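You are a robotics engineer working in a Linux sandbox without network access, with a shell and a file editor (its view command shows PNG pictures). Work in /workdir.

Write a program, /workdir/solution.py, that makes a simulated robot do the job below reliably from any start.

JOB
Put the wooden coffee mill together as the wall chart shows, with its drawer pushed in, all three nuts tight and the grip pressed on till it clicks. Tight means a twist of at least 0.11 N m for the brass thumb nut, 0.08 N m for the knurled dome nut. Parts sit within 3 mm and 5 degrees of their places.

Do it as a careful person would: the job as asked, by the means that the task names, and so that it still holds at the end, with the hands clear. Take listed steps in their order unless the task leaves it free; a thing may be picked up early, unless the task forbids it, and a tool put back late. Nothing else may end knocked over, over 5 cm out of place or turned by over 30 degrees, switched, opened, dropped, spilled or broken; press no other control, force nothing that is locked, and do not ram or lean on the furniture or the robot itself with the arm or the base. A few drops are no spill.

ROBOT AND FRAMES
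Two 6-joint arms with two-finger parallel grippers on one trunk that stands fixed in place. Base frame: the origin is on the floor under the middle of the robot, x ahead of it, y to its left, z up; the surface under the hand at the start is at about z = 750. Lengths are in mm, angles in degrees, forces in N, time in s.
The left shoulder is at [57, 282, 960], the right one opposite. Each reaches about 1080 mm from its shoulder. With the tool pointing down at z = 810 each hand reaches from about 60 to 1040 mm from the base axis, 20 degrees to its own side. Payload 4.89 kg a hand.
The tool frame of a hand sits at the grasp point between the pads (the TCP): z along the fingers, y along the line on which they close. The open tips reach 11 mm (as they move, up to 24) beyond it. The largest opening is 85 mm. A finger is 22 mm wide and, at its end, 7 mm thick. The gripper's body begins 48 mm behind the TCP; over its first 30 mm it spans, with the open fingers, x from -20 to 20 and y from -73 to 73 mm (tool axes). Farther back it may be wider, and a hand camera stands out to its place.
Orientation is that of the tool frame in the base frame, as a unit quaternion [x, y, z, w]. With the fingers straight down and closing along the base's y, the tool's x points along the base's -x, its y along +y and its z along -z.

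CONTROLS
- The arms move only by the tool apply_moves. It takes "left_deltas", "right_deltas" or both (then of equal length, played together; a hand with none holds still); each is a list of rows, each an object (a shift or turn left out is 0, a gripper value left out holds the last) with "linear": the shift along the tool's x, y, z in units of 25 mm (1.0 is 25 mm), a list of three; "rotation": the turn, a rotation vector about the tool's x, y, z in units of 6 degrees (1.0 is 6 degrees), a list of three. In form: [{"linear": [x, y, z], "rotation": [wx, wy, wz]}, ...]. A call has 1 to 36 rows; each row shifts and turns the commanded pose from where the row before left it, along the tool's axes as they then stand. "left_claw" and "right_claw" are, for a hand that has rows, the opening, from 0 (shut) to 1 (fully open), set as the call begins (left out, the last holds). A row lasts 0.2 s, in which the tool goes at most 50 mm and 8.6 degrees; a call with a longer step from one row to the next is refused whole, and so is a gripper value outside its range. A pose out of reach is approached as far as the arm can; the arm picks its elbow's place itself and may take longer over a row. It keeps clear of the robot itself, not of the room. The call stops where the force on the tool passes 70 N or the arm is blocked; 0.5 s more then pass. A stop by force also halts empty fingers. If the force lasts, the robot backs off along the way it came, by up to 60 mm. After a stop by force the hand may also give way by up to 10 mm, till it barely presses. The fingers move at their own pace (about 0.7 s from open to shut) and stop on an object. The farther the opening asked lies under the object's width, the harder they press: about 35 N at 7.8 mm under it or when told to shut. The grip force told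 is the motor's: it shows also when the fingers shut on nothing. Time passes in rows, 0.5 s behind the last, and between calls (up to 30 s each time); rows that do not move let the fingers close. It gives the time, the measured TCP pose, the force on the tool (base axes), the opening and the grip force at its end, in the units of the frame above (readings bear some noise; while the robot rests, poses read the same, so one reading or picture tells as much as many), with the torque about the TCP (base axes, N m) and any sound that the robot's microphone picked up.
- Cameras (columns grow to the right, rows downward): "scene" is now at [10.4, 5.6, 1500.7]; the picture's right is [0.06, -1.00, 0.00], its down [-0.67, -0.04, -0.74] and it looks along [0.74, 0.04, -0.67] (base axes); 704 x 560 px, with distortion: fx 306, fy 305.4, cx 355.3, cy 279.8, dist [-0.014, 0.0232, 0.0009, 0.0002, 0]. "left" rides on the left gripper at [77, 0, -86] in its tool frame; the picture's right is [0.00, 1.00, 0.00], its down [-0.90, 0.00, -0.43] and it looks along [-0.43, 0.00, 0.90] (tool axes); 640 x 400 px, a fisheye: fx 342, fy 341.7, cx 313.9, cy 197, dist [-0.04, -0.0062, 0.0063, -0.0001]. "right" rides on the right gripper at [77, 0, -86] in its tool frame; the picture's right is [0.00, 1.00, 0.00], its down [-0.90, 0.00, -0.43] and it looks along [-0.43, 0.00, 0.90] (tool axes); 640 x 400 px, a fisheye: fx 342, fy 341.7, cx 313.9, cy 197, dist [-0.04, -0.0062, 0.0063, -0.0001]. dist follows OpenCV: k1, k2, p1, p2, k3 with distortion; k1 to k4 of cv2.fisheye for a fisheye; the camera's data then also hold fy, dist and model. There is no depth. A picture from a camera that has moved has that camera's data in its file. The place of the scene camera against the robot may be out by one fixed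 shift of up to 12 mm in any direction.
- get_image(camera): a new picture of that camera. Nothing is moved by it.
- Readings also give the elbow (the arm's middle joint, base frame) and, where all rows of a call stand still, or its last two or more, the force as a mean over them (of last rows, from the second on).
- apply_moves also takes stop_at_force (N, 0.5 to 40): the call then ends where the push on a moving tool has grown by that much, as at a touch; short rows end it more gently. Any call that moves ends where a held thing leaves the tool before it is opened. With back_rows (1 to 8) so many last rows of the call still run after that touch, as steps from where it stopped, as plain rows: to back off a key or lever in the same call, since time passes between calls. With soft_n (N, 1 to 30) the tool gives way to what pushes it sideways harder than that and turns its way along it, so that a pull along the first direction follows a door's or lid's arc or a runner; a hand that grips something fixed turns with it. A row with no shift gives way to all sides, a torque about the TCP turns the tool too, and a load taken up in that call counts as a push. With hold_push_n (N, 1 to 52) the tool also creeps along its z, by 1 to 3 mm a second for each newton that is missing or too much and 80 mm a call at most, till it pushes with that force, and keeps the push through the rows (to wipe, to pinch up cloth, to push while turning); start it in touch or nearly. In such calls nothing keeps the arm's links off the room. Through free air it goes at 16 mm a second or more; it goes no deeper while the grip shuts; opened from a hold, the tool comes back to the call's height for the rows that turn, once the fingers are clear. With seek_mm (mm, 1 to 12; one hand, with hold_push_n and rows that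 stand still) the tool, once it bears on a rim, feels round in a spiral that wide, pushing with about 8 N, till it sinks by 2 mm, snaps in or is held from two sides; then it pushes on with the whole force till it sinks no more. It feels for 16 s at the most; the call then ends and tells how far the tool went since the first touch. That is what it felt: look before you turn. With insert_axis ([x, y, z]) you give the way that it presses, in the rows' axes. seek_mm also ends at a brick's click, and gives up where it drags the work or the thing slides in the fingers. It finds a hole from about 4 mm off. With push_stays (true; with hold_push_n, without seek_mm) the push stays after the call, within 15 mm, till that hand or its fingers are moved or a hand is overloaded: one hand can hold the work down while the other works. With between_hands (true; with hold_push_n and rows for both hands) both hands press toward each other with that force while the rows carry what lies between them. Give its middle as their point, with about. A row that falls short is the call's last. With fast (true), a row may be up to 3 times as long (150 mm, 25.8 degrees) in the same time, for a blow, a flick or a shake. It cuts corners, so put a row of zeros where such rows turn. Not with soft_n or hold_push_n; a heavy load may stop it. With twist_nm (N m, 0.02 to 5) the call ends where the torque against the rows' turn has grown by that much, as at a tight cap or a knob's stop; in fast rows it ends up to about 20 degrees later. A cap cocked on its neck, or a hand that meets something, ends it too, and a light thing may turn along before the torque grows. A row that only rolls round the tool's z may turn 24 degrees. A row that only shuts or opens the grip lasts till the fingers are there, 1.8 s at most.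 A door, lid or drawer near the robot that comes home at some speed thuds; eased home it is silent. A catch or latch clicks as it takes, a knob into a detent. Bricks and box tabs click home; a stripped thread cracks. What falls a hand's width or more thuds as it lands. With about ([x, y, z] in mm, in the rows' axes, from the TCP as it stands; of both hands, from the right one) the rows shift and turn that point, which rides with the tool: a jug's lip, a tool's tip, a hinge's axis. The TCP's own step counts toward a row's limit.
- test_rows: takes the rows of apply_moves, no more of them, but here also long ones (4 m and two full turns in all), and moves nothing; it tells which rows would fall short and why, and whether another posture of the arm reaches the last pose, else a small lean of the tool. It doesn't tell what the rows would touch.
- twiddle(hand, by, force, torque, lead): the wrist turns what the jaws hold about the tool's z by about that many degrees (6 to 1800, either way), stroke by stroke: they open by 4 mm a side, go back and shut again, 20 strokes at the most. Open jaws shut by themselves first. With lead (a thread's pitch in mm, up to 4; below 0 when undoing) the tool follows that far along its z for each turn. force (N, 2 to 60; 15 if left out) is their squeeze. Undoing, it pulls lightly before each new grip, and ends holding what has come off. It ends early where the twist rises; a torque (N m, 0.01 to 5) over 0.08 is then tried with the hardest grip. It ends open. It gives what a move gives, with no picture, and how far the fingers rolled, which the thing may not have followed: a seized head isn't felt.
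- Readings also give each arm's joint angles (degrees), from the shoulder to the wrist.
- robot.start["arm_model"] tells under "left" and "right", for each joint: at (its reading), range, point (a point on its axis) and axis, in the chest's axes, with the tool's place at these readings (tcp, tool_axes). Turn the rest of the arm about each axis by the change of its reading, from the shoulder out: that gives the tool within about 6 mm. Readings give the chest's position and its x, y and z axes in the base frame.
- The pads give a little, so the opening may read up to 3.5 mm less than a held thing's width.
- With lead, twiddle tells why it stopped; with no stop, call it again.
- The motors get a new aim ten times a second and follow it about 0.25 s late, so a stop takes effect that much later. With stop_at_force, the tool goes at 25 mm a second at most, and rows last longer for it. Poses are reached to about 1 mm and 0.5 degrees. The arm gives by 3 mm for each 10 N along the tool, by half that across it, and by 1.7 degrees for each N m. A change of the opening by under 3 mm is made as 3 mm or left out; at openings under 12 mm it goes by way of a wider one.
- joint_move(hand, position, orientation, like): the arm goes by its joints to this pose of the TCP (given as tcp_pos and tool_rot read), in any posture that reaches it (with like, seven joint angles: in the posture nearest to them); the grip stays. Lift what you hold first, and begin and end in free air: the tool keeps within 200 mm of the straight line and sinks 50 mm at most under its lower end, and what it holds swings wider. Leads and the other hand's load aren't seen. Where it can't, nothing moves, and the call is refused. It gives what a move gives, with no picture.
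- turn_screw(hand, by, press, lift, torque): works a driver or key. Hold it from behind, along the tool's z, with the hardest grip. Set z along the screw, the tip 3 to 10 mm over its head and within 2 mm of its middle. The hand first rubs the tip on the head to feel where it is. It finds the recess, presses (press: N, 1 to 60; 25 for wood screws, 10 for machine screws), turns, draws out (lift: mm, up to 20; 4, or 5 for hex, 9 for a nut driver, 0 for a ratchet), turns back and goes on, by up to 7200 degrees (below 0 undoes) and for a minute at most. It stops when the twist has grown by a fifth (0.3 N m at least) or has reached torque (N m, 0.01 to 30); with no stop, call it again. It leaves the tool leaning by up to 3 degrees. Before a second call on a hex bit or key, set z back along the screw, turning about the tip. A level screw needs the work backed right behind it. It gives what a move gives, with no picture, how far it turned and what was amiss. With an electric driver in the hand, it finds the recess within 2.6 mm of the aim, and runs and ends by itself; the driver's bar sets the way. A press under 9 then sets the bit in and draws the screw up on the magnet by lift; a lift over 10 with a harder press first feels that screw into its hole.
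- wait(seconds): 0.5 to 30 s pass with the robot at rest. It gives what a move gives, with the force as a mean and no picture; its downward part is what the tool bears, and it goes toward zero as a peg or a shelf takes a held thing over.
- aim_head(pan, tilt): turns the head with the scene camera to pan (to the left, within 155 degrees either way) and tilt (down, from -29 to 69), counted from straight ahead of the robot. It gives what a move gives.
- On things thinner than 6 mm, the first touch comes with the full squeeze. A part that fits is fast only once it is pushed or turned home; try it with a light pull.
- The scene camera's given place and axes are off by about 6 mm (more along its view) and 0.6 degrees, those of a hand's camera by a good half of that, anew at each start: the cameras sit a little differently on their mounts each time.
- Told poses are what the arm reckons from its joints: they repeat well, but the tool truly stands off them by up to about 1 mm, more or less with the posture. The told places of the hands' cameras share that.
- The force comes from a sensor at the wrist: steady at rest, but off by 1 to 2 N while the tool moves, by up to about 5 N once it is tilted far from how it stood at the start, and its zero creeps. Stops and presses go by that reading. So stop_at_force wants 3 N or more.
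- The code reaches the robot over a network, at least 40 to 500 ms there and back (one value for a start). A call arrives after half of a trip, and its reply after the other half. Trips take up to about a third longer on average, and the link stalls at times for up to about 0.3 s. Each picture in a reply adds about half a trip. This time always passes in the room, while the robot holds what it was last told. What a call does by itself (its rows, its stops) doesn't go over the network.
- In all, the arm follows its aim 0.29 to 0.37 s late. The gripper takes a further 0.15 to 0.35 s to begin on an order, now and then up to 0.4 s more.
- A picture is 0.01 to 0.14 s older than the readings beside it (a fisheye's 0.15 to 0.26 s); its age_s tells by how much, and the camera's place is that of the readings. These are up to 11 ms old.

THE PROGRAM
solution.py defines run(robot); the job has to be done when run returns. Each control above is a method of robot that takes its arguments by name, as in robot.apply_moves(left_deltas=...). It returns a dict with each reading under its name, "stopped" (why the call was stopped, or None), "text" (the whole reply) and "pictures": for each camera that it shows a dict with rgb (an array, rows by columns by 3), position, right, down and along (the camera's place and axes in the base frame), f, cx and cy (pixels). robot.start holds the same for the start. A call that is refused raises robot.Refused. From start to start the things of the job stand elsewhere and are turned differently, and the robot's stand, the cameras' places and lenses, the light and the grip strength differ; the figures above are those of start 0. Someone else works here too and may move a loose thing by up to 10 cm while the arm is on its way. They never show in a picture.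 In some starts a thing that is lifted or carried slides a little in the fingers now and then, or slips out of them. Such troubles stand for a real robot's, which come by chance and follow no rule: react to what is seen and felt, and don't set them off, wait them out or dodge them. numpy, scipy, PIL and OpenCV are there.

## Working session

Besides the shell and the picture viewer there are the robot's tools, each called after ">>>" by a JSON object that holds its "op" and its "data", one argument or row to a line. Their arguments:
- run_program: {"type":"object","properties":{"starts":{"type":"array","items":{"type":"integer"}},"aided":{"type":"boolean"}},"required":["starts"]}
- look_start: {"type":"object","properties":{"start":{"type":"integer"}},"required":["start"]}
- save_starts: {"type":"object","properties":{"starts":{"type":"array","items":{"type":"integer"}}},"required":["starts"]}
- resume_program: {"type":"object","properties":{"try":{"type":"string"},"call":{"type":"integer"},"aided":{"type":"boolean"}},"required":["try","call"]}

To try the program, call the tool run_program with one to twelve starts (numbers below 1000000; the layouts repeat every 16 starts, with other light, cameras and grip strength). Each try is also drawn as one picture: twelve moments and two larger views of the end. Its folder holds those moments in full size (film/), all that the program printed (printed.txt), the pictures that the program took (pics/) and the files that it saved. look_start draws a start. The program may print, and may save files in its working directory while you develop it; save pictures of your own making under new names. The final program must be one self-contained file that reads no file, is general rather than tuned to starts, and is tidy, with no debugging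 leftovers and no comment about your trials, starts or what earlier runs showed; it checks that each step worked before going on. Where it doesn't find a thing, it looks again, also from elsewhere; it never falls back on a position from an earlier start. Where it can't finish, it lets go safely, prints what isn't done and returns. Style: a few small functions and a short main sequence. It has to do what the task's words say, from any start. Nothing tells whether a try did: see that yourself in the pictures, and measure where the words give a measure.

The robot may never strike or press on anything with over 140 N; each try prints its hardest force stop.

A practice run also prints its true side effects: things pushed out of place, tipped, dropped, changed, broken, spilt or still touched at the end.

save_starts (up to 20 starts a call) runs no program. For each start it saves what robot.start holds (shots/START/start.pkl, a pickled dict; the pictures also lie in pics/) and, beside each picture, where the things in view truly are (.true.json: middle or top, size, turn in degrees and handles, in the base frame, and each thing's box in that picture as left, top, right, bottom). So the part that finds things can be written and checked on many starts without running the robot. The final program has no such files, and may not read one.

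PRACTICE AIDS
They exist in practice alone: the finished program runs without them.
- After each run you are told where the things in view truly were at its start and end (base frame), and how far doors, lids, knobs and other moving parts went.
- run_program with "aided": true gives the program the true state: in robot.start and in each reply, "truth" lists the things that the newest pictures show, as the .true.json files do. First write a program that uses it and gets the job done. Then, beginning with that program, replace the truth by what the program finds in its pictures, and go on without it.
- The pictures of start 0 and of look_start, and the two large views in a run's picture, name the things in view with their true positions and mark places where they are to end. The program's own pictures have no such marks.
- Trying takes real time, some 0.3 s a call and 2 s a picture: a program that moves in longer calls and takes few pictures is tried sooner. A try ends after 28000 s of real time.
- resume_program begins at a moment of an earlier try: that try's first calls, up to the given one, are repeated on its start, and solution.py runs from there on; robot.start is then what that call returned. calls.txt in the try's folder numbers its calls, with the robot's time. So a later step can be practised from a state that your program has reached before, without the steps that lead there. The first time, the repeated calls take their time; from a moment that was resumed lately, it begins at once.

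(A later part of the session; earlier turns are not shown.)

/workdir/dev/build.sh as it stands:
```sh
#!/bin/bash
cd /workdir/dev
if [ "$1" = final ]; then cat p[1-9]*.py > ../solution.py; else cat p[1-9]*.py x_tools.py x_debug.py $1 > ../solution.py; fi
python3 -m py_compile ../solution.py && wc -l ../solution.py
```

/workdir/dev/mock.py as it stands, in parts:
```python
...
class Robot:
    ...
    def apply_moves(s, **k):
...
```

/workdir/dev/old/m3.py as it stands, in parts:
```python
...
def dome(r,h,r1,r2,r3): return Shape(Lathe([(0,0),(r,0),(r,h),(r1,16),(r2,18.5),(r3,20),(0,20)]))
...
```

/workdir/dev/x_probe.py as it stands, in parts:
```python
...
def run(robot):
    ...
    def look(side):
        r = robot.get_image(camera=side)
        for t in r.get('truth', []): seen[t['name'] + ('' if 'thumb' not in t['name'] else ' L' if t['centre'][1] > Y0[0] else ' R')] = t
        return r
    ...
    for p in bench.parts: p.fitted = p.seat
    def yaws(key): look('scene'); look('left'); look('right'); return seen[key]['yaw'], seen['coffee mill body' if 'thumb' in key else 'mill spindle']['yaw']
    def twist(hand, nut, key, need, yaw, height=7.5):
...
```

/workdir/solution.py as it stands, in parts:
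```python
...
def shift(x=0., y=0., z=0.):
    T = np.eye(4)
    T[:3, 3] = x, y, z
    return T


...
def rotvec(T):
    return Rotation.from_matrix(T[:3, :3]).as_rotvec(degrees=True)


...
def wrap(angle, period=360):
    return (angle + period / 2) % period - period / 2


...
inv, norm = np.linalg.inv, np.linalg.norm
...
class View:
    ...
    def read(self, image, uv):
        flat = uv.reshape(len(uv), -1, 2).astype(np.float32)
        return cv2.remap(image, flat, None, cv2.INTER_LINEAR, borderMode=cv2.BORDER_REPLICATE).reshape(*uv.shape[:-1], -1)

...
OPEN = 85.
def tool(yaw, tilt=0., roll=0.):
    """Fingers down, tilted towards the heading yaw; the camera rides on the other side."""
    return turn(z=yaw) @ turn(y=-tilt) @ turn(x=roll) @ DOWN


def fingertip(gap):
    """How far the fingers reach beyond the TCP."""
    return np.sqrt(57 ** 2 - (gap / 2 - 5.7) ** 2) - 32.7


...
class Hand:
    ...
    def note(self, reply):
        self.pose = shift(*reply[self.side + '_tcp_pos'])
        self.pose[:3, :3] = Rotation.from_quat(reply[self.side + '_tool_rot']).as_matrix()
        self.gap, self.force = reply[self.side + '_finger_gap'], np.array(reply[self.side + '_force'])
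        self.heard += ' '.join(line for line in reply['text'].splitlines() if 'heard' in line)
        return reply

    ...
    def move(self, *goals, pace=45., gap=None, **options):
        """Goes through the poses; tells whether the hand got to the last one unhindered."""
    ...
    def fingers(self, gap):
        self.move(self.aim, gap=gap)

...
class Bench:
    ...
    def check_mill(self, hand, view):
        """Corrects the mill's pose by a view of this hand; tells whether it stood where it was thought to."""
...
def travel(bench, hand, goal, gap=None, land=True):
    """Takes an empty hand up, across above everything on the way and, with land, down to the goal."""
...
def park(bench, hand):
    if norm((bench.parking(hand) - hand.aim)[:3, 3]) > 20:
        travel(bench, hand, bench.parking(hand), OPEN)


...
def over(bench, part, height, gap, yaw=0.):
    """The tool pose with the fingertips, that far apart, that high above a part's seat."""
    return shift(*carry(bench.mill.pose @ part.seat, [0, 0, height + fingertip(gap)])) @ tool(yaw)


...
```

```bash
cd /workdir/dev; python3 - <<'EOF'
s = open('x_probe.py').read()
a = s.index("    def yaws(key)")
s = s[:a] + '''    def yaws():
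        seen.clear(); look('scene'); look('left'); look('right')
        return {k.split()[-1] if 'nut' not in k else 'dome': (seen[k]['yaw'], seen[k]['centre'][2]) for k in ('knurled dome nut', 'mill spindle', 'mill crank', 'setting wheel') if k in seen}
    left, right = bench.hands; pinch = shift(8, 22.3, 146) @ tool(0, 80) @ shift(z=-fingertip(74))
    print('at first', yaws()); park(bench, left)
    travel(bench, right, over(bench, dome, 50, dome.width, -17), dome.width + 10); bench.check_mill(right, right.look())
    right.move(over(bench, dome, 4, dome.width, -17), pace=5, stop_at_force=5); right.fingers(0); right.move(over(bench, dome, 4, dome.width, 58), pace=4); right.fingers(dome.width + 10)
    right.move(over(bench, dome, 50, dome.width, 58), pace=8); print('crank turned', yaws())
    travel(bench, left, bench.mill.pose @ shift(-85) @ pinch, OPEN); left.move(bench.mill.pose @ pinch, pace=5, stop_at_force=5); left.fingers(0); print('pinch gap', left.gap)
    right.move(over(bench, dome, 50, dome.width), pace=8); right.move(over(bench, dome, 7.5, dome.width), pace=4, stop_at_force=5); print('before', yaws()); right.fingers(0)
    t0 = right.reply['right_ft_torque'][2]; out = []
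    for k in range(25):
        r = right.note(robot.apply_moves(right_deltas=[{'rotation': [0, 0, .5 / 6]}, {}, {}])); out.append(round(r['right_ft_torque'][2] - t0, 3))
        if abs(out[-1]) >= .11: break
    right.aim = right.pose; right.fingers(dome.width + 10); right.move(shift(z=40) @ right.aim, pace=10); print('twist after each half degree', out)
    left.fingers(OPEN); left.move(bench.mill.pose @ shift(-85) @ pinch, pace=15); print('after', yaws())
    for hand in bench.hands: travel(bench, hand, hand.home, OPEN)
    print('at last', yaws())
'''
open('x_probe2.py', 'w').write(s)
EOF
cat p[1-9]*.py x_probe2.py > ../solution.py; python3 -m py_compile ../solution.py && echo ok
```

```text
ok
```

>>> {"op": "resume_program", "data": {
  "try": "034_start141",
  "call": 430,
  "aided": true
}}

```text
start 141: the program ran to its end; ended at 1303 s after 68 calls; force stops 0; side effects: none; picture: runs/036_start141/film.png
truly, at the start (base frame, mm): coffee mill body middle [790.0, 70.0, 820.0], turned -90.0 degrees; grounds drawer middle [819.0, 281.0, 773.0], turned -90.0 degrees; black bridge middle [794.0, 187.0, 765.0], turned 0.0 degrees; mill spindle middle [827.0, -165.0, 813.0], turned -90.0 degrees; grinding ring middle [899.0, -161.0, 764.0], turned -90.0 degrees; copper hopper middle [887.0, -63.0, 773.0], turned -90.0 degrees; white spacer middle [715.0, -39.0, 760.0], turned -113.0 degrees; setting wheel middle [765.0, -45.0, 758.0], turned -90.0 degrees; mill crank middle [814.0, -73.0, 765.0], turned -90.0 degrees; brass thumb nut middle [724.0, 309.0, 761.0], turned -90.0 degrees; brass thumb nut middle [724.0, 257.0, 761.0], turned -90.0 degrees; knurled dome nut middle [765.0, -159.0, 764.0], turned -90.0 degrees; wooden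 crank grip middle [732.0, -112.0, 767.0], turned -29.0 degrees; mug middle [770.0, 395.0, 797.0], turned 110.0 degrees; paper straw middle [773.0, 581.0, 858.0], turned -84.0 degrees; tall glass middle [790.0, 500.0, 825.0], turned -90.0 degrees
truly, at the end (base frame, mm): coffee mill body middle [687.0, 69.0, 820.0], turned -92.0 degrees; grounds drawer middle [665.0, 70.0, 781.0], turned -92.0 degrees; black bridge middle [687.0, 70.0, 878.0], turned -92.0 degrees; mill spindle middle [687.0, 69.0, 864.0], turned -96.0 degrees; grinding ring middle [687.0, 69.0, 834.0], turned -61.0 degrees; copper hopper middle [687.0, 70.0, 855.0], turned -80.0 degrees; white spacer middle [688.0, 70.0, 890.0], turned -129.0 degrees; setting wheel middle [688.0, 70.0, 900.0], turned -113.0 degrees; mill crank middle [721.0, 64.0, 915.0], turned -10.0 degrees; brass thumb nut middle [685.0, 20.0, 889.0], turned -113.0 degrees; brass thumb nut middle [688.0, 118.0, 889.0], turned -128.0 degrees; knurled dome nut middle [688.0, 70.0, 924.0], turned -124.0 degrees; wooden crank grip middle [756.0, 58.0, 927.0], turned -57.0 degrees; mug middle [770.0, 395.0, 797.0], turned 110.0 degrees; paper straw middle [773.0, 581.0, 858.0], turned -84.0 degrees; tall glass middle [790.0, 500.0, 825.0], turned -90.0 degrees
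at first {'dome': (171.0, 924.0), 'spindle': (-161.0, 863.0), 'crank': (-90.0, 915.0), 'wheel': (165.0, 900.0)}
crank turned {'dome': (-114.0, 924.0), 'spindle': (-86.0, 863.0), 'crank': (-15.0, 915.0), 'wheel': (-120.0, 900.0)}
pinch gap 70.0
before {'dome': (-118.0, 924.0), 'spindle': (-90.0, 864.0), 'crank': (-10.0, 915.0), 'wheel': (-113.0, 900.0)}
twist after each half degree [0.02, 0.02, 0.02, 0.02, 0.02, 0.02, 0.02, 0.03, 0.03, 0.03, 0.04, 0.05, 0.05, 0.04, 0.06, 0.06, 0.07, 0.08, 0.08, 0.07, 0.08, 0.07, 0.06, 0.05, 0.06]
after {'dome': (-124.0, 924.0), 'spindle': (-96.0, 864.0), 'crank': (-10.0, 915.0), 'wheel': (-113.0, 900.0)}
at last {'dome': (-124.0, 924.0), 'spindle': (-96.0, 864.0), 'crank': (-10.0, 915.0), 'wheel': (-113.0, 900.0)}
```

```bash
cd /workdir/dev; python3 - <<'EOF'
s = open('x_probe2.py').read()
a = s.index("    t0 = right.reply")
s = s[:a] + '''    def rel():
        y = yaws(); return 'nut-spindle %s spindle-crank %s z %s' % (wrap(y['dome'][0] - y['spindle'][0]) if 'spindle' in y and 'dome' in y else '?', wrap(y['spindle'][0] - y['crank'][0]) if 'spindle' in y and 'crank' in y else '?', y.get('dome', [0, 0])[1])
    def roll(deg, rows, **k):
        t0 = right.reply['right_ft_torque'][2]; a = right.pose
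        r = right.reply = right.note(robot.apply_moves(right_deltas=[{'rotation': [0, 0, deg / 6]}] * rows, **k)); right.aim = right.pose
        print('roll', deg, rows, k, 'went %.1f' % rotvec(inv(a) @ right.pose)[2], 'torque %.2f -> %.2f' % (t0, r['right_ft_torque'][2]), 'stopped:', (r['stopped'] or '')[:60], '|', rel())
    def regrip():
        right.fingers(dome.width + 10); right.move(over(bench, dome, 7.5, dome.width), pace=8); right.fingers(0)
    for limit in (.09, .12, .16):
        roll(3, 10, twist_nm=limit); regrip()
    for limit in (.05, .07, .09, .12, .16, .16):
        roll(-3, 8, twist_nm=limit); regrip()
    right.fingers(dome.width + 10); right.move(shift(z=40) @ right.aim, pace=10)
    left.fingers(OPEN); left.move(bench.mill.pose @ shift(-85) @ pinch, pace=15); print('after', yaws())
'''
open('x_probe3.py', 'w').write(s)
EOF
cat p[1-9]*.py x_probe3.py > ../solution.py; python3 -m py_compile ../solution.py && echo ok; grep -h "twiddle" ../runs/033_start13[0-7]/log.txt | grep "0.14" | sed -e "s/{'hand.*0.14}//" | cut -c1-200
```

```text
ok
#367 t1165     twiddle  [684.4  72.  942.8] F [-0.9  0.2 -0.1] | fingers rolled: 1000.0 / strokes: 7
#370 t1236     twiddle  [684.3  71.3 941.3] F [-0.7  0.   0.3] | fingers rolled: 1000.0 / strokes: 7
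#373 t1268     twiddle  [684.3  71.5 944.4] F [-0.7 -0.2  0.1] | fingers rolled: 170.0 / strokes: 4 / stopped: the twist at the wrist rose to the torque asked for
#379 t1059     twiddle  [683.4  74.  942.6] F [-0.8  0.6 -0.4] | fingers rolled: 1000.0 / strokes: 7
#382 t1128     twiddle  [683.4  74.1 941.8] F [-0.6  1.  -0.1] | fingers rolled: 1000.0 / strokes: 7
#385 t1159     twiddle  [683.4  73.7 945.3] F [-0.7  1.1  0.3] | fingers rolled: 169.0 / strokes: 4 / stopped: the twist at the wrist rose to the torque asked for
#340 t945     twiddle  [685.6 -28.9 942.6] F [ 0.5  0.  -0.3] | fingers rolled: 1000.0 / strokes: 7
#343 t1014     twiddle  [684.8 -28.8 943.8] F [ 0.  -0.3  0. ] | fingers rolled: 1000.0 / strokes: 7
#346 t1042     twiddle  [685.  -30.1 945.1] F [ 0.2  0.2 -0.1] | fingers rolled: 151.0 / strokes: 4 / stopped: the twist at the wrist rose to the torque asked for
#378 t1127     twiddle  [683.7 -29.8 940.9] F [0.8 0.  0.8] | fingers rolled: 1000.0 / strokes: 7
#381 t1196     twiddle  [684.2 -30.2 942.3] F [ 0.3 -0.4  0.2] | fingers rolled: 1000.0 / strokes: 7
#384 t1225     twiddle  [683.9 -30.4 944. ] F [0.5 0.  0.1] | fingers rolled: 149.0 / strokes: 4 / stopped: the twist at the wrist rose to the torque asked for
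#385 t1071     twiddle  [684.6 -72.6 942.5] F [-0.2  0.4 -0.3] | fingers rolled: 1000.0 / strokes: 7
#388 t1141     twiddle  [685.  -73.1 943.6] F [-0.1  0.7  0.2] | fingers rolled: 1000.0 / strokes: 7
#391 t1206     twiddle  [685.1 -73.  945.7] F [0.  0.5 0.1] | fingers rolled: 304.0 / strokes: 8
#394 t1235     twiddle  [685.4 -73.  946.3] F [-0.1 -0.3  0.6] | fingers rolled: 154.0 / strokes: 4 / stopped: the twist at the wrist rose to the torque asked for
#460 t1195     twiddle  [686.  -25.8 942.6] F [ 0.4 -1.5 -0.4] | fingers rolled: 1000.0 / strokes: 7
#463 t1263     twiddle  [686.5 -25.6 943.4] F [ 0.2 -0.8 -0.9] | fingers rolled: 1000.0 / strokes: 7
#466 t1291     twiddle  [686.4 -26.  945.4] F [ 0.4 -1.3 -0.8] | fingers rolled: 158.0 / strokes: 4 / stopped: the twist at the wrist rose to the torque asked for
#363 t1095     twiddle  [740.7  22.7 944.1] F [ 0.1  0.2 -0.1] | fingers rolled: 1000.0 / strokes: 7
#366 t1164     twiddle  [739.7  21.7 942.7] F [ 0.2  0.  -0.5] | fingers rolled: 1000.0 / strokes: 7
#369 t1193     twiddle  [740.   21.5 945.4] F [ 0.7 -0.1  0. ] | fingers rolled: 150.0 / strokes: 4 / stopped: the twist at the wrist rose to the torque asked for
#350 t1110     twiddle  [625.7 121.1 943.5] F [ 0.8 -0.2  0.4] | fingers rolled: 1000.0 / strokes: 7
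#353 t1180     twiddle  [625.1 120.3 943.4] F [ 0.7 -0.2  0.5] | fingers rolled: 1000.0 / strokes: 7
#356 t1210     twiddle  [624.3 119.3 944.7] F [0.5 0.  0.8] | fingers rolled: 167.0 / strokes: 4 / stopped: the twist at the wrist rose to the torque asked for
```

>>> {"op": "resume_program", "data": {
  "try": "034_start141",
  "call": 430,
  "aided": true
}}

```text
start 141: the program ran to its end; ended at 1312 s after 98 calls; force stops 0; side effects: none; picture: runs/037_start141/film.png
truly, at the start (base frame, mm): coffee mill body middle [790.0, 70.0, 820.0], turned -90.0 degrees; grounds drawer middle [819.0, 281.0, 773.0], turned -90.0 degrees; black bridge middle [794.0, 187.0, 765.0], turned 0.0 degrees; mill spindle middle [827.0, -165.0, 813.0], turned -90.0 degrees; grinding ring middle [899.0, -161.0, 764.0], turned -90.0 degrees; copper hopper middle [887.0, -63.0, 773.0], turned -90.0 degrees; white spacer middle [715.0, -39.0, 760.0], turned -113.0 degrees; setting wheel middle [765.0, -45.0, 758.0], turned -90.0 degrees; mill crank middle [814.0, -73.0, 765.0], turned -90.0 degrees; brass thumb nut middle [724.0, 309.0, 761.0], turned -90.0 degrees; brass thumb nut middle [724.0, 257.0, 761.0], turned -90.0 degrees; knurled dome nut middle [765.0, -159.0, 764.0], turned -90.0 degrees; wooden crank grip middle [732.0, -112.0, 767.0], turned -29.0 degrees; mug middle [770.0, 395.0, 797.0], turned 110.0 degrees; paper straw middle [773.0, 581.0, 858.0], turned -84.0 degrees; tall glass middle [790.0, 500.0, 825.0], turned -90.0 degrees
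truly, at the end (base frame, mm): coffee mill body middle [686.0, 69.0, 820.0], turned -91.0 degrees; grounds drawer middle [665.0, 70.0, 781.0], turned -91.0 degrees; black bridge middle [686.0, 70.0, 878.0], turned -92.0 degrees; mill spindle middle [687.0, 70.0, 864.0], turned -91.0 degrees; grinding ring middle [687.0, 69.0, 834.0], turned -61.0 degrees; copper hopper middle [686.0, 70.0, 855.0], turned -80.0 degrees; white spacer middle [687.0, 70.0, 890.0], turned -130.0 degrees; setting wheel middle [687.0, 70.0, 901.0], turned -113.0 degrees; mill crank middle [721.0, 67.0, 914.0], turned -5.0 degrees; brass thumb nut middle [685.0, 20.0, 889.0], turned -113.0 degrees; brass thumb nut middle [687.0, 118.0, 889.0], turned -127.0 degrees; knurled dome nut middle [687.0, 70.0, 925.0], turned -70.0 degrees; wooden crank grip middle [756.0, 64.0, 926.0], turned -51.0 degrees; left mill tray middle [794.0, 247.0, 756.0], turned -90.0 degrees; right mill tray middle [819.0, -107.0, 759.0], turned -90.0 degrees; mug middle [770.0, 395.0, 797.0], turned 110.0 degrees
at first {'dome': (171.0, 924.0), 'spindle': (-161.0, 863.0), 'crank': (-90.0, 915.0), 'wheel': (165.0, 900.0)}
crank turned {'dome': (-114.0, 924.0), 'spindle': (-86.0, 863.0), 'crank': (-15.0, 915.0), 'wheel': (-120.0, 900.0)}
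pinch gap 70.4
before {'dome': (-119.0, 924.0), 'spindle': (-91.0, 864.0), 'crank': (-9.0, 915.0), 'wheel': (-113.0, 900.0)}
roll 3 10 {'twist_nm': 0.09} went 4.1 torque -0.03 -> -0.13 stopped: stopped in row 3 (right hand): the torque grew by the amount | nut-spindle -28.0 spindle-crank -81.0 z 924.0
roll 3 10 {'twist_nm': 0.12} went 5.4 torque -0.04 -> -0.12 stopped: stopped in row 4 (right hand): the torque grew by the amount | nut-spindle -28.0 spindle-crank -83.0 z 924.0
roll 3 10 {'twist_nm': 0.16} went 6.5 torque -0.05 -> -0.10 stopped: stopped in row 4 (right hand): the torque grew by the amount | nut-spindle -28.0 spindle-crank -82.0 z 924.0
roll -3 8 {'twist_nm': 0.05} went -0.8 torque -0.02 -> 0.03 stopped: stopped in row 2 (right hand): the torque grew by the amount | nut-spindle -26.0 spindle-crank -83.0 z 924.0
roll -3 8 {'twist_nm': 0.07} went -1.3 torque -0.04 -> 0.05 stopped: stopped in row 3 (right hand): the torque grew by the amount | nut-spindle -25.0 spindle-crank -84.0 z 924.0
roll -3 8 {'twist_nm': 0.09} went -1.5 torque -0.04 -> 0.11 stopped: stopped in row 3 (right hand): the torque grew by the amount | nut-spindle -23.0 spindle-crank -84.0 z 924.0
roll -3 8 {'twist_nm': 0.12} went -1.8 torque -0.03 -> 0.08 stopped: stopped in row 3 (right hand): the torque grew by the amount | nut-spindle -21.0 spindle-crank -84.0 z 924.0
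roll -3 8 {'twist_nm': 0.16} went -23.9 torque -0.03 -> -0.05 stopped:  | nut-spindle 1.0 spindle-crank -84.0 z 925.0
roll -3 8 {'twist_nm': 0.16} went -23.8 torque -0.04 -> -0.05 stopped:  | nut-spindle 25.0 spindle-crank -86.0 z 925.0
after {'dome': (-70.0, 925.0), 'spindle': (-91.0, 864.0), 'crank': (-5.0, 914.0), 'wheel': (-113.0, 901.0)}
```

```bash
cd /workdir/dev; ./build.sh final; for s in 140 145 149; do cmp ../solution.py ../runs/034_start$s/solution.py && echo "identical to the file of try $s"; done; cd ..; echo '--- file access / debug words:'; grep -nE "open\(|pickle|import os|truth|imwrite|imread|debug|TODO|practice|layout|earlier|trial" solution.py; echo '--- prints:'; grep -n "print(" solution.py; echo '--- imports:'; grep -nE "^(import|from) " solution.py; python3 - <<'EOF'
import ast, re
src = open('/workdir/solution.py').read(); tree = ast.parse(src)
names = [n.name for n in ast.walk(tree) if isinstance(n, (ast.FunctionDef, ast.ClassDef)) and not n.name.startswith('__')]
print('unused:', [n for n in names if n != 'run' and len(re.findall(r'\b%s\b' % n, src)) < 2])
EOF
cat runs/034_start14*/printed.txt | sort | uniq -c
```

```text
1552 ../solution.py
identical to the file of try 140
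identical to the file of try 145
identical to the file of try 149
--- file access / debug words:
--- prints:
1527:            print('Mishap:', mishap)
1545:        print('The coffee mill is put together.')
1548:        print(f'Stopped: {trouble}. Not done:', ', '.join(undone))
--- imports:
6:from contextlib import suppress
7:from itertools import product
9:import cv2
10:import numpy as np
11:from scipy.spatial.transform import Rotation
unused: []
      2 Mishap: the drawer slipped out of the fingers
      1 Mishap: the grinding ring slipped out of the fingers
      1 Mishap: the grip is not where it was
      1 Mishap: the hopper is not where it was
      1 Mishap: the spacer slipped out of the fingers
      1 Mishap: the spindle is stuck
     10 The coffee mill is put together.
```

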